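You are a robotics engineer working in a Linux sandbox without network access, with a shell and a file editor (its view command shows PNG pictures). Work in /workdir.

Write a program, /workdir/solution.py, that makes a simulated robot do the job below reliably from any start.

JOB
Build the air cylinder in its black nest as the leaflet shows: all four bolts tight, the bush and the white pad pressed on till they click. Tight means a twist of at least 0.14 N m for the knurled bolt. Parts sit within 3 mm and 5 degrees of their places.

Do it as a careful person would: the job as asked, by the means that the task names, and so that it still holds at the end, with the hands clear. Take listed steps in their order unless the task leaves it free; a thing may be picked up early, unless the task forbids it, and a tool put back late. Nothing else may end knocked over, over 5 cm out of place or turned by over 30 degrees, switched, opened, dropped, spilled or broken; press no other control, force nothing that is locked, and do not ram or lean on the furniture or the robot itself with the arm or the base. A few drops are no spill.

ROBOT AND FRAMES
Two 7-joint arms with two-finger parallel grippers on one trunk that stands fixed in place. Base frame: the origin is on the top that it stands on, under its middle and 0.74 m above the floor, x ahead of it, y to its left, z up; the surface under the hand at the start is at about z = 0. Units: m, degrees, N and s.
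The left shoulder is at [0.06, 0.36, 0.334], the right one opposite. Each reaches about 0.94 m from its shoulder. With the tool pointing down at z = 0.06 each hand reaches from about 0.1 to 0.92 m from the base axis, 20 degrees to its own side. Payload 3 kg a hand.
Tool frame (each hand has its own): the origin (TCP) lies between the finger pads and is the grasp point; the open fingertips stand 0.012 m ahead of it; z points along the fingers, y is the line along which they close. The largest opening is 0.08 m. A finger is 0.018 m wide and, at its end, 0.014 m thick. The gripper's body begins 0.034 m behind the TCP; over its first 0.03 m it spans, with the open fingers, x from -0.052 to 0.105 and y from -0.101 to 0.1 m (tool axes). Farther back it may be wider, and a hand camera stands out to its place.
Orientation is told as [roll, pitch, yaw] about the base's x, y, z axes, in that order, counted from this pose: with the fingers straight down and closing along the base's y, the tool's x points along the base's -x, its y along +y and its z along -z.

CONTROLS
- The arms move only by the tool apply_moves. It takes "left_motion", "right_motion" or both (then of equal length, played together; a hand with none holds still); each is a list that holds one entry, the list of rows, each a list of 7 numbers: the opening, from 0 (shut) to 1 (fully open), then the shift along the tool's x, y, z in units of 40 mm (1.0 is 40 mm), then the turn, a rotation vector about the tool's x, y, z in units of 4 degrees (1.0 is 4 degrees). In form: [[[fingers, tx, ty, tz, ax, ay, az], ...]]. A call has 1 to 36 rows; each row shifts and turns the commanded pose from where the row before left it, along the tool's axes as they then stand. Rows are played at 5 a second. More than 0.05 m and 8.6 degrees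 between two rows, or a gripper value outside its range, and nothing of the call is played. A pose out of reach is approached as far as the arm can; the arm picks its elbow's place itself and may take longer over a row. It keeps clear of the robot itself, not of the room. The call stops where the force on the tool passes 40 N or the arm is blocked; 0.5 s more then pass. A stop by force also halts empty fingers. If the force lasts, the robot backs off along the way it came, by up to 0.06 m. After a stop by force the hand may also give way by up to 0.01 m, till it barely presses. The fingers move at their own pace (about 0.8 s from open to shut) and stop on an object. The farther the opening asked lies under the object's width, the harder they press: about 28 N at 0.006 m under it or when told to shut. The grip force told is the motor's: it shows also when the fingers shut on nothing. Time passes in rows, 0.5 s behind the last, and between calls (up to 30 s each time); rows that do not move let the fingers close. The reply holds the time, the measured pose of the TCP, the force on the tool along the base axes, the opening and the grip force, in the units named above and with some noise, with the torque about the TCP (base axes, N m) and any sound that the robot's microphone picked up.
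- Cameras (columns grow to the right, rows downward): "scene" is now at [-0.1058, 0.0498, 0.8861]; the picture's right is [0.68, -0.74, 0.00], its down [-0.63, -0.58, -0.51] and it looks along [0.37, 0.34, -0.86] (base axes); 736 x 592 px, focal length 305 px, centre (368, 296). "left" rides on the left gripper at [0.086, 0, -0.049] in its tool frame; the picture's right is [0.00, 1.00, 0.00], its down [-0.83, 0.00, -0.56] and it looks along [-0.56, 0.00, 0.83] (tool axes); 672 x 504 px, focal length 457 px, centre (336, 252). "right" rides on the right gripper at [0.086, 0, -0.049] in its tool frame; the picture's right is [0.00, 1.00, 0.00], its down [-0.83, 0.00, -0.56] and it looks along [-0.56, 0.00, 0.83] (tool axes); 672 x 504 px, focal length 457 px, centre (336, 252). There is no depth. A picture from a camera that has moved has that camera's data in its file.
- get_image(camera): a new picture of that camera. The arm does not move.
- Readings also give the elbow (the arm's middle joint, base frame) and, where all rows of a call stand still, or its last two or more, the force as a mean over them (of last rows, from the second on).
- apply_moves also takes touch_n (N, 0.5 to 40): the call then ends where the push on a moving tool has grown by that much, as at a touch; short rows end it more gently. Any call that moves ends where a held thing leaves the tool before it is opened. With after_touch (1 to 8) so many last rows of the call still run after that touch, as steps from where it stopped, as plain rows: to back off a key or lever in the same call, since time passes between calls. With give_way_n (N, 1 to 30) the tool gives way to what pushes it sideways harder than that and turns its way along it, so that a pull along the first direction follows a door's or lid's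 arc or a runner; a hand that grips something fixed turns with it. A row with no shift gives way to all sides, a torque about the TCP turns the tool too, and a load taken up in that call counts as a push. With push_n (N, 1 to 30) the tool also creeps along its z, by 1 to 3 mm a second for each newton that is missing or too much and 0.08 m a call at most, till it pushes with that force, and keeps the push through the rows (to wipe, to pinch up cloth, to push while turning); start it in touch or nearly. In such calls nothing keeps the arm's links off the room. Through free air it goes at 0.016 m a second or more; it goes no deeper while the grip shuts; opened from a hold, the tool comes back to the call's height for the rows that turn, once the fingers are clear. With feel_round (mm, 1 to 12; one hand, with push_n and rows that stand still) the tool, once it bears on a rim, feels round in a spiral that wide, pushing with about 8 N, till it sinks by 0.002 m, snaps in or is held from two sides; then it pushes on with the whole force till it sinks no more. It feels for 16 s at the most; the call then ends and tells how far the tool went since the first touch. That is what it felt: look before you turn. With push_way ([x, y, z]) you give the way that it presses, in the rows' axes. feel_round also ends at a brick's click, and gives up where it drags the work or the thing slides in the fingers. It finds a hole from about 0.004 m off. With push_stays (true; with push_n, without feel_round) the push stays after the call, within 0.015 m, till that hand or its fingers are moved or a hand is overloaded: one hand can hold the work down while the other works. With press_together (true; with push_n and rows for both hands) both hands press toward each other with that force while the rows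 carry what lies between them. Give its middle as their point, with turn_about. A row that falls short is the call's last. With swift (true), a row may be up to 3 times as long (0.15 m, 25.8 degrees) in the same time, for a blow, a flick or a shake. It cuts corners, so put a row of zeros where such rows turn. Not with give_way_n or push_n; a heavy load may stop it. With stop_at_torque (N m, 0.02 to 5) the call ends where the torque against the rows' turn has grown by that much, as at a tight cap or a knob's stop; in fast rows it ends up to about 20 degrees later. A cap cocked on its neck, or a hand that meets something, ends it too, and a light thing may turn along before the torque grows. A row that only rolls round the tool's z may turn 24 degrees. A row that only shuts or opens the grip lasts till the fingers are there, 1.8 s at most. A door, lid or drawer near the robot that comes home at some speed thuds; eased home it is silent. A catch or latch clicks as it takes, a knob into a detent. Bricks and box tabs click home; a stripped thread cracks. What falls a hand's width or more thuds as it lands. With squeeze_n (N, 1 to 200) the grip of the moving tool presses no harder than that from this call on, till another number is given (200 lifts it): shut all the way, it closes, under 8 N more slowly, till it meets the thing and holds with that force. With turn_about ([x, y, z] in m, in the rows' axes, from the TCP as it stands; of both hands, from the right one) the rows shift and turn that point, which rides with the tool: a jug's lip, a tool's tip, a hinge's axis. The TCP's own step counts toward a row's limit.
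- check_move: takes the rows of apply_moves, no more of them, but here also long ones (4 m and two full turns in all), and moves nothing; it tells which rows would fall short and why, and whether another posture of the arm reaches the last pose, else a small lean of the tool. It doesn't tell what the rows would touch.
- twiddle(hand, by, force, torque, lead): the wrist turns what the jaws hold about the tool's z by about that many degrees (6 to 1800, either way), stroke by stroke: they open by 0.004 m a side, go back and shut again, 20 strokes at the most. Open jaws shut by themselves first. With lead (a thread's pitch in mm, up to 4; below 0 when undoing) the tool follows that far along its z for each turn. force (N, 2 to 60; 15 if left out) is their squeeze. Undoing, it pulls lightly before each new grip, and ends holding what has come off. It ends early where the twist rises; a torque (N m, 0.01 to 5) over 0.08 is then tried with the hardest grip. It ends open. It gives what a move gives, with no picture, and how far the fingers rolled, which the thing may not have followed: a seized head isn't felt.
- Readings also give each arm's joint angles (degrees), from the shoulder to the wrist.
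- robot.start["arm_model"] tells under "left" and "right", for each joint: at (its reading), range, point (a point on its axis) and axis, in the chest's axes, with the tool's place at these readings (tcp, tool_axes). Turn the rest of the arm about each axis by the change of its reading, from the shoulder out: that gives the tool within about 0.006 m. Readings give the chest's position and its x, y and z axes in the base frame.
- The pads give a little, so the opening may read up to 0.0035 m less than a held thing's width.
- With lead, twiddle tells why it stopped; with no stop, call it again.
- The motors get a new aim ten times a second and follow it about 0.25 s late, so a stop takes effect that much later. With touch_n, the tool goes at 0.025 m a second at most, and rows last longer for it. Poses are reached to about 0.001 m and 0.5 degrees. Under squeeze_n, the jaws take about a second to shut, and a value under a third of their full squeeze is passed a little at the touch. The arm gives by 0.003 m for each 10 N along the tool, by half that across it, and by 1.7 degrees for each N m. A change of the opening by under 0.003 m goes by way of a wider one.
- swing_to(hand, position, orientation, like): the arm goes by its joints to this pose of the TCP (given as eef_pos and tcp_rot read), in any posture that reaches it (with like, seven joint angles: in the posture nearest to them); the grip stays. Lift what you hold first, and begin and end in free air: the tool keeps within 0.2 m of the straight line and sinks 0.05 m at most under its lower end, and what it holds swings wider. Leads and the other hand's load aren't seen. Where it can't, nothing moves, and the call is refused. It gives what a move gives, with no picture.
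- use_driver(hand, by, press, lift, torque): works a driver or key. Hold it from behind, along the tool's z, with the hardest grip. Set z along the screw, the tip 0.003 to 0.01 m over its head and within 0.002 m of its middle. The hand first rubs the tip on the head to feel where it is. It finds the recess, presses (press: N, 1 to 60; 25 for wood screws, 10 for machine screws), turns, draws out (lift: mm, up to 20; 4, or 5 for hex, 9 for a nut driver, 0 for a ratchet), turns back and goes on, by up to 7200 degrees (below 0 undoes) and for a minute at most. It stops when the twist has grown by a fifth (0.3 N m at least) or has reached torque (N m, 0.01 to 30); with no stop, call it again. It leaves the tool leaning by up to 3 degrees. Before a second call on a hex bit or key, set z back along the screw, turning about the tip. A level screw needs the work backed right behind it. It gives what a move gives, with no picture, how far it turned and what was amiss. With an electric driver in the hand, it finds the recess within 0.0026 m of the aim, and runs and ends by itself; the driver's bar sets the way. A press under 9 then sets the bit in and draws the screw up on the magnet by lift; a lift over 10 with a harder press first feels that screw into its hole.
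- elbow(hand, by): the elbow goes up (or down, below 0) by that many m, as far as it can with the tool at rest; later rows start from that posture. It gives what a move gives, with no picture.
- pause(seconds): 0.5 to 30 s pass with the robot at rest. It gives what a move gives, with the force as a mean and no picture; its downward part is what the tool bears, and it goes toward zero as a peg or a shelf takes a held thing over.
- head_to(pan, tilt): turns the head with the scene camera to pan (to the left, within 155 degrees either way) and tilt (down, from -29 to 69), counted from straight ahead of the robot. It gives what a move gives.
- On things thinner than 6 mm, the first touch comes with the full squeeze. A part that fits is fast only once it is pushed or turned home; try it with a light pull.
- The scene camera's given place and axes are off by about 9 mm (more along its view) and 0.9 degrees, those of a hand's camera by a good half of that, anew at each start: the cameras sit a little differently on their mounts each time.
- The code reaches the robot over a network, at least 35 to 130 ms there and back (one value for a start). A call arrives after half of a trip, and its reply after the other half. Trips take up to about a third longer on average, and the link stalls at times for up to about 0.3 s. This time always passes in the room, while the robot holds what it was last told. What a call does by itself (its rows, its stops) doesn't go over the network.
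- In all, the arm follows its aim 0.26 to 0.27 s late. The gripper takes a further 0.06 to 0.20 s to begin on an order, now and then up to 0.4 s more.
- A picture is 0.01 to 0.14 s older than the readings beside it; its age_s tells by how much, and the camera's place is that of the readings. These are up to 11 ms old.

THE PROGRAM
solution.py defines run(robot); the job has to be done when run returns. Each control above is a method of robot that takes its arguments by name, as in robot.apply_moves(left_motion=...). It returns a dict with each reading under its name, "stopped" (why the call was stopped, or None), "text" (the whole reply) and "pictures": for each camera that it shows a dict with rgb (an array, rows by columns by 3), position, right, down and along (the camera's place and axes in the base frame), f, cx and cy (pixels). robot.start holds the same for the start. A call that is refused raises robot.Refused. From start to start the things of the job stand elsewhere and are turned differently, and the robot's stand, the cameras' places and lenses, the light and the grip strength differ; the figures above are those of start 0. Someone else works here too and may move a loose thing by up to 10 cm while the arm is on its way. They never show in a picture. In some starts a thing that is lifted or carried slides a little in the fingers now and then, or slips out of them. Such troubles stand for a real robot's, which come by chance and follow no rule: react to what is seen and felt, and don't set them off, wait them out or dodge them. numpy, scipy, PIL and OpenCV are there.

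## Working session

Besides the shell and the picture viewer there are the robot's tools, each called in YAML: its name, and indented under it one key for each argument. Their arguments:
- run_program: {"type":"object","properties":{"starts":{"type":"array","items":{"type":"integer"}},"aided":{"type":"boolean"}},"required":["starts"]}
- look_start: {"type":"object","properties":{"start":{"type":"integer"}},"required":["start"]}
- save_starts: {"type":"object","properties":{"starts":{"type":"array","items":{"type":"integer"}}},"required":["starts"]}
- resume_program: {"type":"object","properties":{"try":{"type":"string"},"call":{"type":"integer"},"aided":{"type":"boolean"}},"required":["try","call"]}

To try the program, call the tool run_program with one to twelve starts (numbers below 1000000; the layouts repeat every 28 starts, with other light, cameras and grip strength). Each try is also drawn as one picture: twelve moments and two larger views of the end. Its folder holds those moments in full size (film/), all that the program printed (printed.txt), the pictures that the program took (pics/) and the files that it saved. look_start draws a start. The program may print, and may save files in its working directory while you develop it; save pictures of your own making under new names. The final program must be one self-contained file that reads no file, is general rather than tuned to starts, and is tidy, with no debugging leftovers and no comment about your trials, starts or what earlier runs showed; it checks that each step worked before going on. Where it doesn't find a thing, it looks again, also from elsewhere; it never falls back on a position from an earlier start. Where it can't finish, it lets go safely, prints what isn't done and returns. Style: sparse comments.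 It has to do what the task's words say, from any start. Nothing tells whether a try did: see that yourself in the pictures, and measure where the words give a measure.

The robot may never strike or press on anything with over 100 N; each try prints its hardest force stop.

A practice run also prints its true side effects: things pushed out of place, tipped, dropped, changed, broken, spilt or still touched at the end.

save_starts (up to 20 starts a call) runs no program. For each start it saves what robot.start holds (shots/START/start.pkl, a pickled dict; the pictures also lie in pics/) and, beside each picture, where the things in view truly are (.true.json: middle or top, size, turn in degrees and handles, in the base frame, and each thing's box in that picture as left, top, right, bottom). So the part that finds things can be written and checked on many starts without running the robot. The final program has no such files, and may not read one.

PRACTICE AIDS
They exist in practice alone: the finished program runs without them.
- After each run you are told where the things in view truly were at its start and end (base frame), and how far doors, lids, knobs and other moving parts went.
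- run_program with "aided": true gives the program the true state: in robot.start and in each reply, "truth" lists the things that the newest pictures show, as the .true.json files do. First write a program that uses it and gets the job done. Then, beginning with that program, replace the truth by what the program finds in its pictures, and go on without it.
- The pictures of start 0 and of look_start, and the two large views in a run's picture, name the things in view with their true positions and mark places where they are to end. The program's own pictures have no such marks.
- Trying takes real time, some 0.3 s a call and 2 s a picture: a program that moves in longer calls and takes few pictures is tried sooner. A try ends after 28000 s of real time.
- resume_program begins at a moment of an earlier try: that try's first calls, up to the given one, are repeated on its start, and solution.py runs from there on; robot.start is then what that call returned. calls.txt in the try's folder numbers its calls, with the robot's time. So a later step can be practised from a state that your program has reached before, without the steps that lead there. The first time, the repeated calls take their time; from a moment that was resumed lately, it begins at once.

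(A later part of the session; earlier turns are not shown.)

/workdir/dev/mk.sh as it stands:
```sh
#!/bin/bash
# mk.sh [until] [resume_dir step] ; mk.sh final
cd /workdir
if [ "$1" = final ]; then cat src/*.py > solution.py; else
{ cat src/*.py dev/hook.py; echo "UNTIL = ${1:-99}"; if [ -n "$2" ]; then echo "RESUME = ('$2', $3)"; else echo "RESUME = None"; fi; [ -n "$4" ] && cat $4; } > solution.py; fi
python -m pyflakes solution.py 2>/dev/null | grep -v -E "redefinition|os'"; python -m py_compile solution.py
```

```bash
cd /workdir && cat src/70_arm.py dev/hook.py; grep -n "==== step" runs/031_start275/log.txt
```

```text
# ---------------------------------------------------------------- driving an arm

def levelled(hand, axis, q):
    """Postures near the given ones in which an axis of the tool frame stands upright."""
    for _ in range(3):
        at, axes = tool_pose(hand, q)
        q = followed(hand, q, [at], [turned(np.degrees(np.cross(axes @ axis, UP))) @ axes])[0]
    return q


def paced(hand, leg, gently):
    """Every so many of a fine row of postures, up to the last."""
    travel = norm(np.diff(link_frames(hand, leg)[0], axis=0))
    turn = np.abs(np.diff(leg, axis=0)).max(1) / (25 if gently else 45)
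    way = np.cumsum(np.max([travel[:, 3] / 0.07, travel[:, 7] / 0.06 * gently, turn], 0))
    return leg[1:][np.searchsorted(way, np.linspace(0, way[-1], int(way[-1]) + 2)[1:])]


class Arm:
    """One arm with its gripper and camera. The readings are shared with the other arm."""

    def __init__(self, robot, hand, readings):
        self.robot, self.hand, self.readings = robot, hand, readings
        self.opening, self.held, self.held_width, self.clicked = FULL_OPENING, None, 0.0, False
        self.aim, self.aim_axes, self.clear_height = self.at, self.axes, 0.0
        self.lens, self.bias = np.zeros(6), []
        self.goal, self.shunned = self.q, []

    @property
    def q(self):
        return vec(self.readings[self.hand + "_joint angles"])

    @property
    def at(self):
        return vec(self.readings[self.hand + "_eef_pos"])

    @property
    def axes(self):
        return Rotation.from_euler("xyz", self.readings[self.hand + "_tcp_rot"], degrees=True).as_matrix() @ DOWN

    @property
    def width(self):
        return self.readings[self.hand + "_width"]

    @property
    def touched(self):
        return bool(self.readings["stopped"])

    @property
    def load(self):
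        return self.held.carried(self.at, self.axes)

    def balls(self):
        return np.c_[arm_balls(self.hand, self.q), ARM_R]

    def call(self, control, **arguments):
        reply = getattr(self.robot, control)(**arguments)
        self.readings.update(reply)
        heard = str(reply.get("heard"))
        clicks = heard.count("snap") + heard.count("click")
        self.clicked |= clicks > 0
        self.readings["catches"] += clicks - heard.count("pop")
        if reply.get("stopped") or "push_n" in arguments:
            self.aim = self.at
            if not {"touch_n", "push_n"} & arguments.keys() or norm(turn_of(self.axes.T @ self.aim_axes)) > 1.5:
                self.aim_axes = self.axes
        if self.held and self.width < self.held_width - 3.5 * MM:
            self.aim, self.aim_axes = self.at, self.axes
            raise Dropped(f"the {self.held.kind} has left the fingers")
        return reply

    def play(self, rows, **options):
        """Rows of an opening, a shift and a turn. Tells whether they ran to their end."""
        rows = np.array(rows) / vec(FULL_OPENING, [0.04] * 3, [4] * 3)
        return not self.call("apply_moves", **{self.hand + "_motion": [rows.tolist()]}, **options)["stopped"]

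    def go(self, at, axes=None, speed=0.1, **options):
        """Straight to a pose; tells whether the way was free."""
        axes = self.aim_axes if axes is None else axes
        shift, turn = (at - self.aim) @ self.aim_axes, turn_of(self.aim_axes.T @ axes)
        count = min(int(max(norm(shift) / speed * 5, norm(turn) / 6)) + 1, 36)
        self.aim, self.aim_axes = at, axes
        free = self.play([vec(self.opening, shift @ turned(turn * k / count) / count, turn / count)
                          for k in range(count)], **options)
        if norm(self.at - self.aim) > (4 * MM if "touch_n" in options else 0.012):
            self.aim, self.aim_axes, free = self.at, self.axes, False
        return free

    def fall_short(self):
        self.aim, self.aim_axes = self.at, self.axes
        self.shunned.append(self.goal)
        raise Trouble(f"the {self.hand} arm cannot get where it should")

    def rise(self, **options):
        """Back up to where the last swing ended."""
        return self.aim[2] >= self.clear_height or self.go(vec(self.aim[:2], self.clear_height), **options)

    def push(self, force, seconds=1.0, **options):
        way = (-UP @ self.aim_axes).tolist()
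        self.play([vec(self.opening, np.zeros(6))] * int(5 * seconds), push_n=force, push_way=way, **options)

    def grip(self, opening):
        if min(opening, FULL_OPENING) != self.opening:
            self.opening = min(opening, FULL_OPENING)
            self.play([vec(self.opening, np.zeros(6))] * 2)

    def stroke(self, about, sweep, pace, torque, count=1):
        """Turns what stands between the fingers clockwise about an upright line, from one side of the present
        pose to the other. Tells how far, and whether the twist reached that torque."""
        at, axes, wide = self.aim, self.aim_axes, self.opening
        play = partial(self.play, turn_about=((about - at) * (1, 1, 0) @ axes).tolist(), swift=pace > 8)

        def rows(opening, angle=0):
            steps = int(np.ceil(abs(angle) / (pace if angle > 0 else max(pace, 8)))) or 1
            return [vec(opening, -axes[2] * angle / steps * 0.005 * MM, -axes[2] * angle / steps)] * steps

        def regrip(angle):
            return rows(wide) + rows(wide, -angle) + rows(wide) + rows(0)

        play(regrip(sweep)[1:])
        if play(rows(0, 2 * sweep) + (regrip(2 * sweep) + rows(0, 2 * sweep)) * (count - 1), stop_at_torque=torque):
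            play(rows(wide) + rows(wide, -sweep))
            return 2 * sweep * count, False
        angle = sweep - turn_of(self.axes @ axes.T)[2]
        self.play(rows(wide) * 2)
        self.go(at, axes)
        return angle, True

    def swing(self, goal, room):
        """By a clear path of short joint moves to a posture. It plans anew where the arm strays from the path."""
        self.goal, self.clear_height = goal, 0.0
        for last in (False, False, True):
            if all(self.stride(q) < 0.02 or last for q in self.route(goal, room)):
                break
        self.clear_height = self.aim[2]

    def route(self, goal, room):
        """Postures on the way to a goal. A part is carried in small steps, and level if that can be done."""
        fingers = [[0, side * (self.width / 2 + 9 * MM), z, 14 * MM] for side in (1, -1) for z in (0, -0.02)]
        balls = np.vstack([PALM * vec(SIDE[self.hand], 1), fingers] + ([self.held.balls()[::2]] if self.held else []))

        def spare(q):
            q = mended(q)
            centres = placed(balls, *tool_pose(self.hand, q))
            own = norm(centres[..., None, :] - arm_balls(self.hand, q)[:, None, UPPER_BALLS]) - BALL_R[UPPER_BALLS]
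            near = np.minimum(centres[..., 2], own.min(-1)) - balls[:, 3]
            gap = np.minimum(room.gap(centres, balls[:, 3]), near.min(-1))
            return np.minimum(room.spare(self.hand, q), (gap - margin) * 0.015 / margin) - (joint_room(q) < -2)

        ways = [(np.array, 0.035, 0), (np.array, 0.022, 200), (np.array, 0.012, 900)]
        if self.held and not self.load.is_fallen and not self.held.carried(*tool_pose(self.hand, goal)).is_fallen:
            ways = [(partial(levelled, self.hand, self.held.axis), margin, 0) for margin in (0.035, 0.02)] + ways
        for mended, margin, tries in ways:
            if path := find_path(self.hand, self.q, goal, spare, tries):
                legs = [mended(between(start, node, 0.5)) for start, node in zip([self.q, *path], path)]
                if max(np.abs(np.diff(leg, axis=0)).max() for leg in legs) < 2:
                    return [q for leg in legs for q in paced(self.hand, leg, bool(self.held))][:-1] + [goal]
        return self.fall_short()

    def stride(self, q, halvings=2):
        """To a posture nearby; tells how far the links end from it.

        What the robot refuses is done in halves, and at last in a straight line."""
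        at, axes = tool_pose(self.hand, q)
        angles = Rotation.from_matrix(axes @ DOWN).as_euler("xyz", degrees=True)
        try:
            if not self.call("swing_to", hand=self.hand, position=at.tolist(), orientation=angles.tolist(),
                             like=q.tolist())["stopped"]:
                self.aim, self.aim_axes = at, axes
        except self.robot.Refused:
            for half in ((self.q + q) / 2, q) if halvings else ():
                self.stride(half, halvings - 1)
            if not halvings:
                self.go(at, axes)
        if norm(self.at - at) > 0.012:
            self.fall_short()
        return norm(arm_balls(self.hand, self.q) - arm_balls(self.hand, q))[np.nonzero(BALL_LINK > 2)].max()

    def picture(self, others):
        self.call("pause", seconds=0.5)
        picture = self.call("get_image", camera=self.hand)["pictures"][self.hand]
        self.bias.append(picture["position"] - self.at - self.axes @ CAMERA_AT)
        picture = dict(picture, position=picture["position"] - np.median(self.bias, 0))
        return View(picture, self.lens, self.width, np.vstack([others, self.balls()[:len(BALL_R)]]))




# ======== development hooks
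import pickle, time, traceback, sys, os
np.set_printoptions(suppress=True, precision=1, linewidth=200)
_log = open('log.txt', 'w'); _rec = open('rec.pkl', 'wb'); _N = [0]; _V = [0]; _last = {}
def LOG(*a): print(*a, file=_log, flush=True)
def REC(*a): pickle.dump(a, _rec); _rec.flush()
def _t(t): return (t.kind, t.at.copy(), t.axes.copy())
def _s(t): return f'{t.kind} {t.at*1000} yaw {t.yaw:.1f} lean {np.degrees(t.axis[:2])}'
class Proxy:
    def __init__(s, r): s.r = r; s.start = r.start; s.Refused = r.Refused
    def __getattr__(s, name):
        def f(**k):
            _N[0] += 1
            try: rep = getattr(s.r, name)(**k)
            except s.r.Refused as e: LOG(_N[0], name, 'REFUSED', e, k.get('like') and np.round(k['like'])); raise
            h = k.get('hand') or k.get('camera') or ('left' if 'left_motion' in k else 'right' if 'right_motion' in k else None)
            if name == 'get_image': _last['truth'] = rep.get('truth'); return rep
            if not h: return rep
            std = ('stop', 'stopped', 'text', 'clock', 'pictures', 'truth', 'chest', 'head pan', 'left', 'right')
            extra = {a: b for a, b in rep.items() if not a.startswith(std)}
            q = np.array(rep[h + '_joint angles']); rows = k.pop(h + '_motion', None)
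            arg = f"dq {np.abs(q - k['like']).max():.0f}" if name == 'swing_to' else str({a: np.round(np.float64(b), 2).tolist() for a, b in k.items() if a != 'hand'})[1:-1]
            if rows: r = np.array(rows[0]); arg += f' o{r[-1,0]*80:.0f} d{r[:,1:4].sum(0)*40} r{r[:,4:].sum(0)*4}'
            LOG(f"  {_N[0]} {rep['clock']:.0f}s {name[:5]} {h[0]} {arg} -> {np.array(rep[h+'_eef_pos'])*1000} {np.array(rep[h+'_tcp_rot'])} F{np.array(rep[h+'_force'])} T{np.array(rep[h+'_ft_torque'])*100} w{rep[h+'_width']*1000:.1f} q{q.round().astype(int)}", (rep['stopped'] or '')[:110], extra or '')
            return rep
        return f
_view0 = View.__init__
def _view(s, picture, lens, opening, balls):
    _view0(s, picture, lens, opening, balls); s.id = _N[0]
    REC('view', s.id, dict(picture, rgb=cv2.imencode('.png', s.rgb)[1]), lens.copy(), opening, balls, _last.get('truth'))
View.__init__ = _view
_fit0 = fit
def fit(thing, views, doubts, others=(), *a, **k):
    r = _fit0(thing, views, doubts, others, *a, **k)
    if len(views) < 2 and thing.kind != 'pads' and sys._getframe(1).f_code.co_name not in ('<genexpr>', '<listcomp>', 'fallen_candidates', 'line_up'):
        REC('fit', _t(thing), [v.id for v in views], doubts, [_t(o) for o in others], _t(r[0]), r[1], sys._getframe(1).f_code.co_name.replace('match', 'fit_held'))
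        tr = [t for t in _last.get('truth') or [] if t['name'].endswith(thing.kind)]
        tr = min(tr, key=lambda t: norm(t['centre'] - r[0].middle)) if tr else None
        LOG('fit', sys._getframe(1).f_code.co_name, [v.id for v in views], _s(r[0]), 'moved', (r[0].at - thing.at) * 1000, f'c {r[1]:.2f}', f"TRUE {np.array(tr['centre'])*1000} z{tr['foot_top_z']} yaw {tr['yaw']} tilt {tr['tilt']}" if tr else '')
    return r
def _trace(name):
    f0 = getattr(Job, name)
    def f(s, *a, **k):
        LOG('>>', name, *[_s(x) if isinstance(x, Thing) else f'stance {x.site.thing.kind} {x.hand} rise {x.rise*1000:.0f} {x.at*1000} {Rotation.from_matrix(x.axes @ DOWN).as_euler("xyz", degrees=True)} q{x.posture.round()} cost {x.cost:.1f} held {x.grip.held.middle*1000}' if isinstance(x, Stance) else x.name if isinstance(x, Step) else x if isinstance(x, str) else '' for x in a])
        try: return f0(s, *a, **k)
        except Trouble as e: LOG('!! TROUBLE in', name, e); raise
    setattr(Job, name, f)
for _n in ('take', 'put', 'set_down', 'tighten', 'search', 'press', 'run_down', 'draw', 'rake', 'reseat', 'recover', 'find_hole', 'confirm', 'line_up'):
    if hasattr(Job, _n): _trace(_n)
def _dump(job):
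    b = job.base
    return dict(base=(b.left_wall, b.front_wall, [_t(l) for l in b.leaflets], np.float16(b.clutter)), lists={k: [_t(t) for t in getattr(job, k)] for k in ('fixtures', 'loose', 'lost')}, built={k: _t(t) for k, t in job.built.items()},
                arms={h: (a.lens, a.bias, a.opening) for h, a in job.arms.items()}, calls=_N[0])
_do0, _survey0, _run0 = Job.do, Job.survey, run
def _do(s, step):
    k = STEPS.index(step)
    if k < _last.get('from', 0): return
    pickle.dump(_dump(s), open(f'state{k}.pkl', 'wb')); LOG(f'==== step {k} {step.kind} after call {_N[0]} real {time.time() - _last["t0"]:.0f} cpu {time.process_time():.0f}')
    if k > UNTIL: raise SystemExit
    return _do0(s, step)
def _survey(s):
    if not RESUME:
        _survey0(s); REC('lens', {h: a.lens for h, a in s.arms.items()}); LOG('lens', *[a.lens * [1e3, 1e3, 1e3, 10, 10, 10] for a in s.arms.values()]); return
    d = pickle.load(open(f'/workdir/runs/{RESUME[0]}/state{RESUME[1]}.pkl', 'rb')); _last['from'] = RESUME[1]; _N[0] = d['calls']
    b = d['base']; s.base = Room(b[0], b[1], tuple(Thing(*l) for l in b[2]), clutter=np.float32(b[3])); s.built = {k: Thing(*t) for k, t in d['built'].items()}
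    for k, l in d['lists'].items(): setattr(s, k, [Thing(*t) for t in l])
    for h, a in s.arms.items(): a.lens, a.bias, a.opening = d['arms'][h]
Job.do, Job.survey = _do, _survey
def run(robot):
    _last['t0'] = time.time()
    try: _run0(Proxy(robot))
    except SystemExit: pass
    except Exception: LOG(traceback.format_exc()); print(traceback.format_exc()[-300:])
    LOG('END real', time.time() - _last['t0'])

_go0 = Arm.go
def _go(s, at, axes=None, **k):
    r = _go0(s, at, axes, **k)
    LOG('    err', (s.at - at) * 1000, turn_of(s.axes @ s.aim_axes.T), *(['foot', s.load.at * 1000] if s.held else []))
    return r
Arm.go = _go

_search0, _look0 = Job.search, Job.look
def _look(s, hand):
    v = _look0(s, hand); _last.setdefault('seen', []).append((v.id, _last.get('truth'))); return v
def _search(s, part, step):
    _last['seen'] = []; found = None
    try:
        found = _search0(s, part, step); return found
    finally:
        tr = None
        for _, T in _last['seen']:
            c = [t for t in T or [] if t['name'].endswith(part.kind) and not any(o.kind == part.kind and norm(o.middle - t['centre']) < .012 for o in s.others())]
            tr = min(c, key=lambda t: norm((found or part).middle[:2] - t['centre'][:2])) if c else tr
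        REC('search', _t(part), [i for i, _ in _last['seen']], [_t(o) for o in s.others()], found and _t(found), tr, step.name, _dump(s))
        LOG('>> SEARCHED', found and _s(found), found and f'tilt {found.tilt:.0f} middle {found.middle * 1000}', 'from', part.middle * 1000, tr and f"TRUE {np.array(tr['centre'])*1000} z{tr['foot_top_z']} yaw {tr['yaw']} tilt {tr['tilt']}", [i for i, _ in _last['seen']])
Job.search, Job.look = _search, _look
43:==== step 0 rear head after call 61 real 169 cpu 20
115:==== step 1 cushion ring after call 106 real 264 cpu 24
179:==== step 2 barrel after call 145 real 353 cpu 44
286:==== step 3 piston after call 215 real 541 cpu 60
365:==== step 4 magnet ring after call 262 real 664 cpu 75
432:==== step 5 spring after call 309 real 724 cpu 79
504:==== step 6 front head after call 355 real 808 cpu 88
561:==== step 7 bush after call 389 real 873 cpu 91
640:==== step 8 bolt after call 449 real 956 cpu 94
715:==== step 9 bolt after call 493 real 1093 cpu 99
784:==== step 10 bolt after call 531 real 1170 cpu 102
904:==== step 11 bolt after call 613 real 1364 cpu 146
```

```bash
cd /workdir && cat dev/dry.py | head -50; (OMP_NUM_THREADS=1 timeout 1500 python dev/dry.py 8 10 11 16 12 13 14 > /tmp/dry1.txt 2>&1 &) ; dev/mk.sh 11 031_start275 11; sed -n 904,1000p runs/031_start275/log.txt | cut -c1-220 | grep -v "swing\|err "
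```

```text
# kinematic dry run of the planner and path finder
exec(open('/workdir/dev/lib.py').read())
class Fake:
    class Refused(Exception): pass
    def __init__(s): s.start={}; s.n=0; [s.start.update(s.rep(h,PARKED)) for h in HANDS]
    def rep(s,h,q):
        p,R=tool_pose(h,vec(q)); return {h+'_joint angles':vec(q),h+'_eef_pos':p,h+'_tcp_rot':Rotation.from_matrix(R@DOWN).as_euler('xyz',degrees=True),h+'_width':.06,'stopped':None}
    def swing_to(s,hand,like,**k): s.n+=1; s.__dict__.setdefault('Q',[]).append(vec(like)); return s.rep(hand,like)
class Out:
    def append(s,x): print(x,end=' ',flush=True)
for n in map(int,sys.argv[1:]):
    base,T=scenec(n); base.left_wall+=.005; f=Fake(); job=Job(f); job.base=base; job.built={'nest':T[0]}; job.fixtures=[T[-1]]; job.loose=T[1:-1]; out=Out(); print(n,end=' '); t0=time.time(); tp=0
    for step in STEPS:
        for _ in range(5):
            try: t1=time.time(); m=job.forestall(step) or job.plan(step); tp+=time.time()-t1
            except Trouble: out.append('NONE-'+step.kind); job.loose.remove([t for t in job.loose if t.kind==step.kind][0]); break
            if not m.put: out.append(f'DRAW{m.take.grip.opening*1000:.0f}-{step.kind}{m.take.site.slide*1000}{m.take.hand[0]}{m.take.cost:.0f}'); m.take.site.thing.at+=m.take.site.slide; continue
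            if any(m.put.site.slide): out.append(f'HOOK-{step.kind}{m.put.site.slide*1000}{m.take.hand[0]}{m.take.cost:.0f}/{m.put.cost:.0f}'); m.raked.at+=m.put.site.slide; continue
            arm=job.arms[m.take.hand]; final=m.put.site.thing.at[2]==step.release*MM; p=round(np.degrees(np.arcsin(m.take.grip.held.axis[0])))
            s=f"{arm.hand[0]}{p or ''}{'A'*(m.take.grip is not m.put.grip)}{'X'*int(m.put.grip.cost>1.15+abs(p)/40-.2*(p==0))}:{m.take.cost:.0f}/{m.put.cost:.0f}"
            try: job.swing(arm.hand,m.take.posture)
            except Trouble: s+='NOPATH1'; arm.readings.update(f.rep(arm.hand,m.take.posture))
            job.loose.remove(m.take.site.thing); arm.held=m.put.grip.held; f.Q=[arm.q]
            try: job.swing(arm.hand,m.put.posture)
            except Trouble: s+='NOPATH2'; arm.readings.update(f.rep(arm.hand,m.put.posture))
            s+='(%d,%.0f)'%(len(f.Q)-1,max([0]+[arm.held.carried(*tool_pose(arm.hand,(a+b)/2)).tilt for a,b in zip(f.Q,f.Q[1:])]))
            arm.held=None; out.append(s if final else f'[{m.take.site.thing.kind[:4]} {s}]')
            if final: break
            job.loose.append(m.put.grip.held.carried(m.put.at,m.put.axes))
        job.built[step.name]=job.place_of(step,step.seat)
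    print('swings',f.n,'cpu',round(tp),round(time.time()-t0-tp),flush=True)
==== step 11 bolt after call 613 real 1364 cpu 146
>> recover bolt [395.1 271.4   2.9] yaw 63.8 lean [25.3 51.3] bolt 4
>> search bolt [395.1 271.4   2.9] yaw 63.8 lean [25.3 51.3] bolt 4
>> SEARCHED bolt [395.  271.5   2.9] yaw 63.7 lean [25.4 51.3] tilt 87 middle [422.  326.1   6.3] from [422.  326.    6.3] None [617, 621, 625]
>> recover bolt [395.  271.5   2.9] yaw 63.7 lean [25.4 51.3] bolt 4
>> search bolt [395.  271.5   2.9] yaw 63.7 lean [25.4 51.3] bolt 4
>> SEARCHED bolt [395.2 271.7   2.9] yaw 63.7 lean [25.3 51.3] tilt 87 middle [422.2 326.3   6.3] from [422.  326.1   6.3] None [629, 633, 637]
END real 1596.0941381454468
```

resume_program:
  try: "031_start275"
  call: 613
  aided: true

```text
start 275: the program ran to its end; ended at 1959 s after 553 calls; force stops 0; side effects: none; picture: runs/032_start275/film.png
truly, at the start (base frame, m): rear head middle [0.296, 0.515, 0.012], turned -38.0 degrees; cylinder barrel middle [0.308, 0.646, 0.035], turned 92.0 degrees; piston middle [0.414, 0.637, 0.056], turned 21.0 degrees; magnet ring middle [0.203, 0.289, 0.005], turned 145.0 degrees; front head middle [0.414, 0.491, 0.011], turned -136.0 degrees; wiper ring middle [0.426, 0.342, 0.005], turned -166.0 degrees; guide bush middle [0.406, 0.108, 0.011], turned -127.0 degrees; clamp pad middle [0.204, 0.216, 0.011], turned -40.0 degrees; knurled bolt middle [0.31, 0.266, 0.067], turned 97.0 degrees; knurled bolt middle [0.315, 0.22, 0.067], turned 97.0 degrees; knurled bolt middle [0.32, 0.176, 0.067], turned 97.0 degrees; knurled bolt middle [0.326, 0.131, 0.067], turned 97.0 degrees; leaflet middle [0.581, 0.402, 0.133], turned -89.0 degrees; spark guard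 middle [0.36, -0.007, 0.029], turned -86.0 degrees; end stop middle [0.3, -0.025, 0.018], turned 90.0 degrees; bolt block middle [0.318, 0.198, 0.028], turned -83.0 degrees
truly, at the end (base frame, m): rear head middle [0.323, 0.365, 0.02], turned -90.0 degrees; cylinder barrel middle [0.33, 0.365, 0.061], turned -153.0 degrees; piston middle [0.33, 0.365, 0.088], turned 105.0 degrees; front head middle [0.33, 0.365, 0.101], turned 89.0 degrees; wiper ring middle [0.455, 0.312, 0.005], turned -151.0 degrees; guide bush middle [0.33, 0.365, 0.111], turned 50.0 degrees; clamp pad middle [0.204, 0.216, 0.011], turned -40.0 degrees; knurled bolt middle [0.352, 0.344, 0.079], turned 61.0 degrees; knurled bolt middle [0.309, 0.387, 0.079], turned 136.0 degrees; knurled bolt middle [0.352, 0.387, 0.079], turned 52.0 degrees; knurled bolt middle [0.309, 0.344, 0.079], turned 120.0 degrees; bolt block middle [0.318, 0.198, 0.028], turned -83.0 degrees; leaflet middle [0.581, 0.403, 0.133], turned -89.0 degrees; probe cradle middle [0.215, 0.024, 0.012], turned -87.0 degrees; spark guard middle [0.36, -0.007, 0.029], turned -86.0 degrees; end stop middle [0.3, -0.025, 0.018], turned 90.0 degrees
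the bolt 4 is not seen in its place
Not certain: no click of the bush was heard
```

```bash
cd /workdir; cat /tmp/dry1.txt; grep -v "swing\|err " runs/032_start275/log.txt | cut -c1-240 | head -70
```

```text
8 r24:3/2(7,1) HOOK-cushion ring[ 70.71 -70.71   0.  ]r1/2 l-12:6/3(15,37) r:0/0(3,0) r-24:1/1(5,0) l42:3/2(6,0) r:0/1(5,0) r30:2/2(10,0) r6:1/1(6,0) r:0/0(4,0) r:0/0(4,0) r:0/0(4,0) r:0/0(7,0) r:0/0(7,0) r12:1/1(4,0) swings 169 cpu 79 7
10 r:1/2(7,0) HOOK-cushion ring[ 113.14 -113.14    0.  ]l1/4 r:3/0(18,0) r-18:1/1(4,0) r:0/0(5,0) l-18:4/2(11,0) l24:1/1(6,0) r24:2/2(8,0) r:1/0(8,0) r:0/0(6,0) r:0/0(4,0) r:0/0(4,0) r:0/0(7,0) r:1/0(11,0) r:0/0(7,0) swings 169 cpu 83 6
11 l18:4/3(11,54) HOOK-cushion ring[ 51.96 -30.     0.  ]r0/1 r-6:5/1(5,1) l42:8/2(11,1) l36:2/1(6,0) l-24:2/2(4,0) r:0/1(4,0) l30:2/2(7,1) r:0/0(6,0) r-6:1/1(9,0) r:0/1(6,0) r:0/0(7,0) r-6:1/1(8,0) r-24:4/1(6,0) r:0/0(7,0) swings 207 cpu 99 10
16 l18:3/2(6,0) [cush l-6:7/1(17,30)] r:0/0(10,0) r-30:3/1(5,0) r:0/0(8,0) HOOK-magnet ring[100.  -0.   0.]l1/2 l36:5/1(10,34) r-12:1/1(5,0) r30:2/2(7,0) r:0/0(5,0) r:0/0(6,0) r:0/0(6,0) r:0/0(3,0) r:0/0(6,0) l30:3/1(9,0) r:0/0(7,0) swings 218 cpu 131 10
12 l-12:4/5(9,22) HOOK-cushion ring[ 50.  -86.6   0. ]r0/1 r:2/0(7,0) r12:1/1(6,0) r-12:1/1(7,0) r-18:2/1(5,0) l-30:3/1(13,35) r-12:1/3(6,0) r6:1/1(6,0) r:0/0(7,0) r:0/0(3,0) r:0/0(4,0) r:0/0(7,0) r:1/0(6,0) r6:1/1(6,0) swings 170 cpu 67 13
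13 r24:2/1(3,0) r-12:1/1(5,0) l24:1/1(4,0) r-18:1/1(5,1) HOOK-magnet ring[60. -0.  0.]l1/4 l-12:5/4(12,24) l60:3/2(6,0) r12:1/2(5,0) r6:1/1(7,0) r:0/0(7,0) r:0/0(6,0) r:0/0(3,0) r:0/0(6,0) r:0/0(8,10) r:1/0(8,0) swings 178 cpu 123 12
14 [pist l:0/0(9,0)] l30A:6/3(6,0) r:2/0(4,0) r:0/0(8,0) r:0/0(7,0) HOOK-magnet ring[50.  86.6  0. ]l0/1 r-18:4/1(6,0) r-12:1/1(9,0) r-12:1/3(6,0) r:1/0(4,0) r:0/0(4,0) r:0/0(4,0) r:0/0(4,0) r:0/0(7,0) r:2/0(8,0) r12:1/1(8,0) swings 157 cpu 118 6
==== step 11 bolt after call 613 real 0 cpu 1
>> take stance bolt left rise 70 [422.2 320.4  15.5] [ 0.1 17.9 19.8] q[ 11.   8.  -7. 151.  13.  38.  13.] cost 5.9 held [-4.5  5.3  8.3]
fit locate [629] bolt [395.2 271.3   2.9] yaw 63.6 lean [25.4 51.2] moved [ 0.1 -0.1  0. ] c 0.42 TRUE [422. 326.   6.] z[-0.007, 0.02] yaw -47.0 tilt 87
  630 954s apply l  o45 d[-0.2 -0.2 -0.1] r[-0.1 -0.   0.2] -> [422.8 320.3  85.2] [ 0.2 17.8 19.9] F[-0.4  0.  -0.2] T[-3.  0.  0.] w45.1 q[ 11   8  -7 151  13  38  13]  
  631 957s apply l 'touch_n': 4.0 o45 d[-13.5  -0.1  41.9] r[0. 0. 0.] -> [422.6 321.3  42.1] [ 0.2 17.8 19.9] F[ 0.7 -0.5 -0.1] T[-2.  0.  0.] w45.1 q[ 11  16  -5 150  17  32  10]  
fit locate [633] bolt [395.5 272.3   2.9] yaw 63.5 lean [25.6 51.2] moved [0.3 0.9 0. ] c 0.34 TRUE [422. 326.   6.] z[-0.007, 0.02] yaw -47.0 tilt 87
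  634 959s apply l  o45 d[-0.7  0.7 -0.2] r[-0.  -0.   0.1] -> [422.6 321.2  42.1] [ 0.2 17.8 19.4] F[-0.8  0.9 -0.4] T[ 3.  2. -3.] w45.1 q[ 11  16  -5 150  16  32  10]  
  635 960s apply l 'touch_n': 4.0 o45 d[-8.  -0.1 24.7] r[0. 0. 0.] -> [423.4 321.9  14.7] [ 0.2 17.8 19.4] F[ 0.8  0.6 -0.3] T[0. 2. 0.] w45.1 q[ 10  21  -4 148  18  28   8]  
  636 962s apply l  o0 d[0. 0. 0.] r[0. 0. 0.] -> [423.5 320.9  14.9] [ 0.1 17.8 19.6] F[ 1.7 -3.6  0.5] T[-4.  1. 13.] w4.7 q[ 10  21  -4 148  19  28   8]  
  637 964s apply l  o0 d[ 21.5   0.2 -66.6] r[0. 0. 0.] -> [422.1 321.9  85.5] [ 0.2 17.8 19.4] F[-0.2  0.  -0.1] T[0. 4. 0.] w4.7 q[ 11   8  -7 151  12  39  13]  
fit match [639] bolt [368.1 302.8  73.6] yaw 19.4 lean [54. 19.] moved [ 0. -0. -0.] c 0.28 TRUE [421. 321.  77.] z[0.061, 0.093] yaw -73.0 tilt 87
fit match [639] bolt [364.9 301.7  70.6] yaw 19.4 lean [53.8 19. ] moved [-3.1 -1.2 -3.1] c 0.29 TRUE [421. 321.  77.] z[0.061, 0.093] yaw -73.0 tilt 87
fit match [639] bolt [365.7 301.9  67.7] yaw 19.5 lean [53.3 18.9] moved [-2.4 -1.  -6. ] c 0.30 TRUE [421. 321.  77.] z[0.061, 0.093] yaw -73.0 tilt 87
fit match [639] bolt [365.6 301.8  68.2] yaw 19.5 lean [53.9 19.1] moved [-2.4 -1.1 -1.5] c 0.33 TRUE [421. 321.  77.] z[0.061, 0.093] yaw -73.0 tilt 87
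fit match [639] bolt [365.5 301.8  68.7] yaw 19.5 lean [54.  19.2] moved [-2.5 -1.1  3.1] c 0.32 TRUE [421. 321.  77.] z[0.061, 0.093] yaw -73.0 tilt 87
fit match [639] bolt [367.  302.2  62.7] yaw 19.6 lean [53.9 19.2] moved [-1.  -0.7  1.1] c 0.29 TRUE [421. 321.  77.] z[0.061, 0.093] yaw -73.0 tilt 87
>> set_down stance bolt left rise 70 [336.6 523.   15.5] [ 0.  17.8 30. ] q[-50.   3.  19. 158.  -2.  37.   1.] cost 0.8 held [-6.5  0.   7.6]
fit match [651] bolt [287.3 494.2  73.6] yaw 30.1 lean [49.5 28.7] moved [-0.1 -0.   0. ] c 0.28 TRUE [336. 522.  77.] z[0.061, 0.093] yaw -63.0 tilt 87
fit match [651] bolt [285.2 492.8  67.6] yaw 30.2 lean [49.2 28.6] moved [-2.2 -1.3 -6. ] c 0.34 TRUE [336. 522.  77.] z[0.061, 0.093] yaw -63.0 tilt 87
fit match [651] bolt [287.2 493.9  65.5] yaw 30.2 lean [48.4 28.3] moved [-0.2 -0.2 -8.1] c 0.31 TRUE [336. 522.  77.] z[0.061, 0.093] yaw -63.0 tilt 87
fit match [651] bolt [285.1 492.8  68.2] yaw 30.2 lean [49.4 28.8] moved [-2.3 -1.4 -1.4] c 0.35 TRUE [336. 522.  77.] z[0.061, 0.093] yaw -63.0 tilt 87
fit match [651] bolt [285.2 492.6  63. ] yaw 30.4 lean [49.3 28.9] moved [-2.2 -1.6 -2.7] c 0.34 TRUE [336. 522.  77.] z[0.061, 0.093] yaw -63.0 tilt 87
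fit match [651] bolt [285.1 492.5  63.4] yaw 30.4 lean [49.4 29. ] moved [-2.3 -1.6  1.8] c 0.35 TRUE [336. 522.  77.] z[0.061, 0.093] yaw -63.0 tilt 87
  652 979s apply l  o0 d[-0.8  0.1 -0.3] r[-0.  -0.1  0.1] -> [337.  523.2  85.4] [ 0.1 17.8 30.1] F[-0.1  0.2 -1.4] T[-4.  3.  1.] w4.7 q[-47   3  17 158  -2  37   1]  
  653 982s apply l 'touch_n': 4.5 o0 d[-19.1  -0.   59.8] r[0. 0. 0.] -> [337.6 523.7  22.9] [ 0.1 17.8 30.1] F[ 0.1 -1.1  0. ] T[-2. -1. -3.] w4.7 q[-48  17  15 156 -12  26   8]  
  654 984s apply l 'touch_n': 3.0 o0 d[-4.3 -0.  13.3] r[0. 0. 0.] -> [337.  524.7  15.1] [ 0.1 17.7 30.2] F[-0.1 -0.5 -0.5] T[ 0. -1.  2.] w4.7 q[-48  18  14 155 -13  25   9] stopped in row 6 (left hand): the force on the tool changed by a
  655 985s apply l  o13 d[0. 0. 0.] r[0. 0. 0.] -> [336.4 524.2  15. ] [ 0.1 17.7 30.2] F[-0.3 -0.2 -0.4] T[-3.  2. -2.] w12.7 q[-48  18  14 156 -13  25   9]  
  656 987s apply l  o13 d[ 21.5   0.  -67.1] r[0. 0. 0.] -> [337.3 524.4  85.6] [ 0.1 17.6 30.2] F[ 0.6 -0.1 -0.6] T[ 0.  0. -2.] w12.7 q[-50   3  18 158  -2  37   1]  
  657 988s apply l  o80 d[0. 0. 0.] r[0. 0. 0.] -> [337.4 524.4  85.3] [ 0.1 17.7 30.2] F[0.  0.2 0.4] T[1. 0. 1.] w79.9 q[-50   3  18 158  -2  37   1]  
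>> recover bolt [287.3 494.5   2.9] yaw 30.0 lean [49.5 28.6] bolt 4
>> search bolt [287.3 494.5   2.9] yaw 30.0 lean [49.5 28.6] bolt 4
fit is_gone [661] wiper ring [443.1 334.2   0. ] yaw -0.0 lean [0. 0.] moved [ 0.6 -1.   0. ] c 0.09 TRUE [455. 312.   5.] z[0.0, 0.009] yaw -151.0 tilt 0
>> SEARCHED bolt [283.5 491.6   2.9] yaw 28.5 lean [50.3 27.3] tilt 87 middle [337.1 520.6   6.3] from [340.  525.    6.3] TRUE [337. 520.   6.] z[-0.008, 0.02] yaw -62.0 tilt 87 [661, 664, 670]
>> recover wiper ring [442.4 335.3   0. ] yaw -0.0 lean [0. 0.] bolt 4
>> search wiper ring [442.4 335.3   0. ] yaw -0.0 lean [0. 0.] bolt 4
>> SEARCHED wiper ring [454.5 312.1   0. ] yaw -0.0 lean [0. 0.] tilt 0 middle [454.5 312.1   4.5] from [442.4 335.3   4.5] TRUE [455. 312.   5.] z[0.0, 0.009] yaw -151.0 tilt 0 [675, 678, 682]
>> take stance bolt left rise 70 [387.1 547.7  16.2] [-0.  23.8 28.5] q[-23.  12.  -6. 144.   1.  48.  -2.] cost 0.6 held [48.1  0.  32. ]
fit locate [687] bolt [283.3 491.3   2.9] yaw 28.6 lean [50.2 27.4] moved [-0.2 -0.3  0. ] c 0.40 TRUE [337. 520.   6.] z[-0.008, 0.02] yaw -62.0 tilt 87
  688 1049s apply l  o30 d[0.3 0.1 0.1] r[ 0.   0.  -0.1] -> [386.8 547.5  86.6] [-0.3 23.6 28.5] F[-0.5  0.4  0.2] T[-3.  2. -1.] w29.6 q[-21  12  -8 144   2  48  -3]  
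  689 1052s apply l 'touch_n': 4.0 o30 d[-17.8   0.   40.3] r[0. 0. 0.] -> [387.1 548.4  42.4] [-0.3 23.6 28.5] F[0.5 0.1 0.5] T[2. 5. 0.] w29.6 q[-23  19  -6 143   3  42  -3]  
fit locate [691] bolt [283.4 491.3   2.9] yaw 28.5 lean [50.3 27.3] moved [ 0.1 -0.   0. ] c 0.42 TRUE [337. 520.   6.] z[-0.008, 0.02] yaw -62.0 tilt 87
  692 1054s apply l  o30 d[-0.  -0.1 -0. ] r[-0. -0.  0.] -> [387.  548.2  42.2] [-0.3 23.6 28.5] F[-0.1  0.4  0.8] T[ 1. -1. -1.] w29.6 q[-23  19  -6 143   3  42  -3]  
  693 1056s apply l 'touch_n': 4.0 o30 d[-10.5   0.   23.8] r[0. 0. 0.] -> [387.7 547.5  15.7] [-0.3 23.7 28.5] F[ 0.1 -0.3 -0.6] T[-3.  0.  0.] w29.6 q[-24  24  -6 142   4  39  -4]  
  694 1057s apply l  o0 d[0. 0. 0.] r[0. 0. 0.] -> [387.6 547.4  15.6] [-0.3 23.7 28.5] F[-0.7  0.4 -0.3] T[ 1. -1.  1.] w17.1 q[-24  24  -6 142   4  39  -4]  
  695 1059s apply l  o0 d[ 28.2  -0.  -64. ] r[0. 0. 0.] -> [386.6 546.7  86.2] [-0.3 23.6 28.5] F[0.5 0.8 0.1] T[ 2. -2. -3.] w17.1 q[-23  12  -7 144   2  48  -2]  
fit match [697] bolt [282.1 491.   72.5] yaw 28.1 lean [50.5 26.9] moved [-0.6  0.8 -0.3] c 0.45 TRUE [336. 520.  77.] z[0.062, 0.091] yaw -63.0 tilt 87
fit match [697] bolt [282.4 491.2  70.7] yaw 28.0 lean [50.4 26.8] moved [-0.3  1.  -2.1] c 0.47 TRUE [336. 520.  77.] z[0.062, 0.091] yaw -63.0 tilt 87
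fit match [697] bolt [282.4 491.2  70.7] yaw 28.0 lean [50.4 26.8] moved [-0.3  1.  -2.2] c 0.47 TRUE [336. 520.  77.] z[0.062, 0.091] yaw -63.0 tilt 87
fit match [697] bolt [282.4 491.2  70.6] yaw 28.0 lean [50.4 26.8] moved [-0.3  1.   1.7] c 0.47 TRUE [336. 520.  77.] z[0.062, 0.091] yaw -63.0 tilt 87
fit match [697] bolt [283.6 491.7  69.5] yaw 28.1 lean [50.5 26.9] moved [0.9 1.5 4.6] c 0.27 TRUE [336. 520.  77.] z[0.062, 0.091] yaw -63.0 tilt 87
fit match [697] bolt [284.6 492.2  66.5] yaw 28.1 lean [50.5 27. ] moved [1.9 2.1 5.7] c 0.27 TRUE [336. 520.  77.] z[0.062, 0.091] yaw -63.0 tilt 87
>> put bolt 4 stance bolt left rise 157 [309.2 393.2 142.4] [  0.  -63.  -97.4] q[ -39.  -23.   -1.  155.   38.  100. -149.] cost 0.8 held [48.1  0.  32. ]
fit match [705] bolt [309.  386.5 180.2] yaw -97.0 lean [-0.2  0.2] moved [-0.1 -0.3  0.1] c 0.43 TRUE [309. 387. 241.] z[0.18, 0.302] yaw 161.0 tilt 0
fit match [705] bolt [308.7 384.7 180.5] yaw -97.0 lean [-0.1  1. ] moved [-0.4 -2.1  0.3] c 0.45 TRUE [309. 387. 241.] z[0.18, 0.302] yaw 161.0 tilt 0
fit match [705] bolt [308.7 384.7 180.5] yaw -97.0 lean [-0.1  1. ] moved [-0.4 -2.1  0.3] c 0.45 TRUE [309. 387. 241.] z[0.18, 0.302] yaw 161.0 tilt 0
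fit match [705] bolt [308.9 385.2 180.2] yaw -97.1 lean [-0.2  1.1] moved [-0.2 -1.7  4. ] c 0.42 TRUE [309. 387. 241.] z[0.18, 0.302] yaw 161.0 tilt 0
fit match [705] bolt [309.5 388.4 173.8] yaw -97.1 lean [-0.4  0.3] moved [0.4 1.5 1.7] c 0.26 TRUE [309. 387. 241.] z[0.18, 0.302] yaw 161.0 tilt 0
fit match [705] bolt [309.6 388.6 165.1] yaw -97.1 lean [-0.6 -1.2] moved [ 0.5  1.7 -3.1] c 0.17 TRUE [309. 387. 241.] z[0.18, 0.302] yaw 161.0 tilt 0
fit locate [705] front head [329.9 365.1  90. ] yaw 0.1 lean [0. 0.] moved [0. 0. 0.] c 0.00 TRUE [330. 365. 101.] z[0.09, 0.112] yaw 91.0 tilt 0
  706 1071s apply l  o0 d[-0.1 -0.1  0.2] r[ 0.2  0.1 -0.4] -> [309.1 393.1 299.3] [ -0.4 -63.  -96.9] F[-1.  -0.5 -0.2] T[-2.  0.  1.] w17.1 q[ -36  -23   -4  155   37  100 -148]  
  707 1074s apply l 'touch_n': 4.5 o0 d[53.7  0.5 27.5] r[0. 0. 0.] -> [308.4 392.8 239.1] [ -1.1 -62.7 -96.4] F[ 0.6 -0.7 -0.7] T[-4. -2. -2.] w17.1 q[ -35  -15   -4  158   38   91 -154]  
fit match [709] bolt [307.2 386.3 120.2] yaw -97.1 lean [ 0.2 -0. ] moved [-0.2 -0.3  0. ] c 0.43 TRUE [308. 387. 181.] z[0.12, 0.242] yaw 161.0 tilt 0
fit match [709] bolt [307.  385.6 120.3] yaw -97.1 lean [0.2 0.2] moved [-0.3 -1.   0.2] c 0.43 TRUE [308. 387. 181.] z[0.12, 0.242] yaw 161.0 tilt 0
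fit match [709] bolt [307.  385.6 120.3] yaw -97.1 lean [0.2 0.2] moved [-0.3 -1.   0.2] c 0.43 TRUE [308. 387. 181.] z[0.12, 0.242] yaw 161.0 tilt 0
fit match [709] bolt [307.  385.3 120.3] yaw -97.1 lean [0.2 0.4] moved [-0.3 -1.3  4.2] c 0.43 TRUE [308. 387. 181.] z[0.12, 0.242] yaw 161.0 tilt 0
fit match [709] bolt [307.8 388.6 115.4] yaw -97.1 lean [-0.1  0. ] moved [0.4 2.  3.2] c 0.29 TRUE [308. 387. 181.] z[0.12, 0.242] yaw 161.0 tilt 0
fit match [709] bolt [307.4 387.5 104.9] yaw -97.1 lean [-0.  -0.9] moved [ 0.1  0.9 -3.2] c 0.21 TRUE [308. 387. 181.] z[0.12, 0.242] yaw 161.0 tilt 0
fit locate [709] front head [329.9 365.1  90. ] yaw 0.1 lean [0. 0.] moved [0. 0. 0.] c 0.00 TRUE [330. 365. 101.] z[0.09, 0.112] yaw 91.0 tilt 0
  710 1076s apply l  o0 d[ 0.1 -0.1 -0.2] r[-0.1  0.   0.1] -> [309.1 393.5 239.1] [ -1.1 -62.7 -96.4] F[ 0.  -0.2 -0.7] T[0. 0. 0.] w17.1 q[ -35  -15   -4  158   38   91 -154]  
  711 1077s apply l 'touch_n': 4.5 o0 d[3.6 0.  1.8] r[0. 0. 0.] -> [309.1 393.4 234.8] [ -1.1 -62.7 -96.4] F[ 0.7  0.2 -0.7] T[ 4. -3. -2.] w17.1 q[ -35  -14   -4  158   38   90 -154]  
```

```bash
cd /workdir && grep -v "swing\|err \|fit match" runs/032_start275/log.txt | cut -c1-220 | sed -n 41,75p; grep -c . runs/032_start275/log.txt; tail -1 runs/032_start275/log.txt
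```

```text
>> find_hole 
  712 1079s apply l 'touch_n': 2.5 o0 d[8.9 0.1 4.6] r[0. 0. 0.] -> [309.  392.9 224.7] [ -1.  -62.8 -96.5] F[-0.4  0.2 -1.7] T[-6. -3. -4.] w17.1 q[ -35  -13   -3  158   38   89 -156]  
  713 1084s apply l 'touch_n': 6.0 o0 d[77.1  0.5 39.5] r[0. 0. 0.] -> [308.9 392.8 143.1] [ -1.  -62.7 -96.4] F[0.4 0.  0.4] T[-1. -2.  2.] w17.1 q[ -33    2   -3  158   41   77 -165] stopped in row 22 (left hand): the 
  714 1085s apply l 'push_n': 10.0, 'push_way': [0.89, 0.01, 0.46] o0 d[0. 0. 0.] r[0. 0. 0.] -> [308.8 392.9 143.1] [ -0.9 -62.8 -96.6] F[2.  0.6 9.1] T[-2.  0.  1.] w17.1 q[ -33    2   -3  158   41   77 -165]  
  715 1087s apply l  o25 d[0. 0. 0.] r[0. 0. 0.] -> [308.9 392.8 143.1] [ -1.  -62.7 -96.4] F[ 0.4 -0.6  1.3] T[-1.  2. -2.] w25.1 q[ -33    2   -3  158   41   77 -165]  
>> confirm  bolt 4 
  716 1089s apply l  o25 d[-139.1   -0.9  -71.3] r[0. 0. 0.] -> [307.2 392.1 297.4] [ -1.1 -62.6 -96.3] F[0.2 0.  0.8] T[ 4. -1. -2.] w25.1 q[ -34  -24   -6  156   36   99 -147]  
  717 1091s apply l  o80 d[0. 0. 0.] r[0. 0. 0.] -> [307.2 392.1 297.1] [ -1.1 -62.7 -96.4] F[-0.6 -0.5 -0.3] T[-1.  4.  0.] w79.9 q[ -34  -24   -6  156   37   99 -147]  
fit locate [719] bolt [308.4 386.6  24. ] yaw 0.1 lean [0. 0.] moved [0. 0. 0.] c 0.00 TRUE [308. 387.  85.] z[0.024, 0.146] yaw 161.0 tilt 0
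!! TROUBLE in confirm the bolt 4 is not seen in its place
!! TROUBLE in put the bolt 4 is not seen in its place
>> recover bolt [308.4 386.6  24. ] yaw 0.1 lean [0. 0.] bolt 4
>> search bolt [308.4 386.6  24. ] yaw 0.1 lean [0. 0.] bolt 4
>> SEARCHED bolt [308.3 386.9  24. ] yaw 0.1 lean [0. 0.] tilt 0 middle [308.3 386.9  85. ] from [308.4 386.6  85. ] TRUE [308. 387.  85.] z[0.024, 0.146] yaw 161.0 tilt 0 [724, 727, 731]
>> run_down bolt 1 
fit locate [749] bolt [350.9 386.8  24. ] yaw 0.1 lean [0. 0.] moved [-0.2  0.7  0. ] c 0.57 TRUE [351. 387.  85.] z[0.024, 0.146] yaw 74.0 tilt 0
  750 1146s apply r  o23 d[0. 0. 0.] r[0. 0. 0.] -> [350.9 385.7 183.6] [   0.     6.1 -144.9] F[-0.1  0.  -0.4] T[-1. -2. -1.] w22.8 q[  66   56    6   56   -9   64 -142]  
  751 1149s apply r 'touch_n': 5.0 o23 d[-4.  -0.7 39.8] r[0. 0. 0.] -> [350.8 386.1 142.9] [   0.     6.1 -144.9] F[-0.4  0.6  0.6] T[ 4.  3. -4.] w22.8 q[  66   58    6   57  -10   60 -142]  
  752 1150s apply r 'turn_about': [0.0, -0.0, 0.0], 'swift': 1.0 o0 d[ 0.   0.  -0.2] r[  4.2   0.  -39.8] -> [351.5 386.  144.1] [   0.     5.9 -104.8] F[-0.9 -0.1  0.2] T[ 0. -3.  2.] w17.6 q[  60   58   15   58  -14  
  753 1157s apply r 'turn_about': [0.0, -0.0, 0.0], 'swift': 1.0, 'stop_at_torque': 0.1 o0 d[-0.   0.   0.4] r[-8.4  0.  79.6] -> [350.6 386.6 144.7] [ -0.1   6.1 174.9] F[2.6 0.1 2.3] T[0. 0. 0.] w17.3 q[  70   63    0 
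  754 1158s apply r 'turn_about': [0.0, -0.0, 0.0], 'swift': 1.0 o23 d[ 0.   0.  -0.2] r[  4.2   0.  -39.8] -> [349.5 387.7 144.9] [   0.2    6.2 -144.4] F[-0.7 -0.8  0.8] T[ 1.  1. -2.] w22.1 q[  67   59    5   56   -9 
  755 1160s apply r 'turn_about': [0.0, -0.0, 0.0], 'swift': 1.0 o0 d[ 0.   0.  -0.2] r[  4.2   0.  -39.8] -> [351.  386.2 144.4] [  -0.1    6.  -104.9] F[ 0.3 -1.3  0.1] T[-1. -3.  2.] w17.2 q[  60   58   14   58  -13  
  756 1167s apply r 'turn_about': [0.0, -0.0, 0.0], 'swift': 1.0, 'stop_at_torque': 0.1 o0 d[-0.   0.   0.4] r[-8.4  0.  79.6] -> [351.3 386.2 144.5] [  0.   6. 175.] F[2.5 0.7 3.3] T[-3. -2.  2.] w16.8 q[  70   63    0 
  757 1168s apply r 'turn_about': [0.0, -0.0, 0.0], 'swift': 1.0 o23 d[ 0.   0.  -0.2] r[  4.2   0.  -39.8] -> [349.9 386.1 143.9] [   0.2    6.2 -144.2] F[-1.1  0.8  0.5] T[ 1. -2. -2.] w22.5 q[  66   58    5   57   -9 
  758 1170s apply r 'turn_about': [0.0, -0.0, 0.0], 'swift': 1.0 o0 d[ 0.   0.  -0.2] r[  4.2   0.  -39.8] -> [350.7 385.5 143.8] [  -0.1    6.2 -104.7] F[0.5 0.9 0.7] T[-1. -3.  2.] w16.9 q[  60   58   15   59  -14   58
  759 1177s apply r 'turn_about': [0.0, -0.0, 0.0], 'swift': 1.0, 'stop_at_torque': 0.1 o0 d[-0.   0.   0.4] r[-8.4  0.  79.6] -> [351.1 387.  145. ] [  0.1   6.  175.3] F[ 1.1 -1.2  2.9] T[-5.  2.  4.] w16.6 q[  70   63
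  760 1179s apply r 'turn_about': [0.0, -0.0, 0.0], 'swift': 1.0 o23 d[ 0.   0.  -0.2] r[  4.2   0.  -39.8] -> [350.  386.3 143.7] [   0.2    6.  -144.7] F[-0.2 -0.2  0.1] T[ 1. -1. -4.] w22.8 q[  67   58    4   56   -8 
  761 1180s apply r 'turn_about': [0.0, -0.0, 0.0], 'swift': 1.0 o0 d[ 0.   0.  -0.2] r[  4.2   0.  -39.8] -> [351.2 385.7 144.1] [   0.1    5.9 -104.9] F[ 2.4  0.2 -0.5] T[ 0. -6.  1.] w17.2 q[  61   58   14   58  -13  
  762 1188s apply r 'turn_about': [0.0, -0.0, 0.0], 'swift': 1.0, 'stop_at_torque': 0.1 o0 d[-0.   0.   0.4] r[-8.4  0.  79.6] -> [351.1 386.9 143.7] [  0.    6.1 175.3] F[ 1.7 -0.9  2.2] T[ 0. -4. -4.] w17.0 q[  71   63
  763 1189s apply r 'turn_about': [0.0, -0.0, 0.0], 'swift': 1.0 o23 d[ 0.   0.  -0.2] r[  4.2   0.  -39.8] -> [350.5 386.2 143.1] [   0.2    6.1 -144.7] F[-0.3  0.1  0.4] T[ 0. -2. -4.] w22.7 q[  67   58    4   56   -8 
  764 1191s apply r 'turn_about': [0.0, -0.0, 0.0], 'swift': 1.0 o0 d[ 0.   0.  -0.2] r[  4.2   0.  -39.8] -> [351.  386.3 143.5] [   0.     6.2 -104.8] F[ 1.3  0.  -0.5] T[-2.  1.  4.] w16.9 q[  61   58   13   59  -12  
  765 1198s apply r 'turn_about': [0.0, -0.0, 0.0], 'swift': 1.0, 'stop_at_torque': 0.1 o0 d[-0.   0.   0.4] r[-8.4  0.  79.6] -> [350.6 387.3 143.3] [  0.1   5.9 174.8] F[ 1.5 -1.7 -0.8] T[-8. -1. -1.] w17.1 q[  71   64
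  766 1199s apply r 'turn_about': [0.0, -0.0, 0.0], 'swift': 1.0 o23 d[ 0.   0.  -0.2] r[  4.2   0.  -39.8] -> [350.1 386.9 144. ] [  -0.1    6.1 -144.5] F[-0.2 -0.1 -1. ] T[ 1. -2.  5.] w22.8 q[  67   58    4   57   -7 
  767 1201s apply r 'turn_about': [0.0, -0.0, 0.0], 'swift': 1.0 o0 d[ 0.   0.  -0.2] r[  4.2   0.  -39.8] -> [351.3 386.2 143.8] [   0.3    6.1 -105.1] F[-0.1 -1.5 -0.1] T[-3. -1.  1.] w16.9 q[  61   58   13   59  -12  
  768 1208s apply r 'turn_about': [0.0, -0.0, 0.0], 'swift': 1.0, 'stop_at_torque': 0.1 o0 d[-0.   0.   0.4] r[-8.4  0.  79.6] -> [350.6 386.  143.6] [ -0.1   5.9 175. ] F[2.8 2.8 1.4] T[ 4. -1.  1.] w16.9 q[  70   63   
662
END real 1679.6825814247131
```

```bash
cd /workdir && dev/mk.sh 99 && tail -3 solution.py
```

```text
Job.search, Job.look = _search, _look
UNTIL = 99
RESUME = None
```

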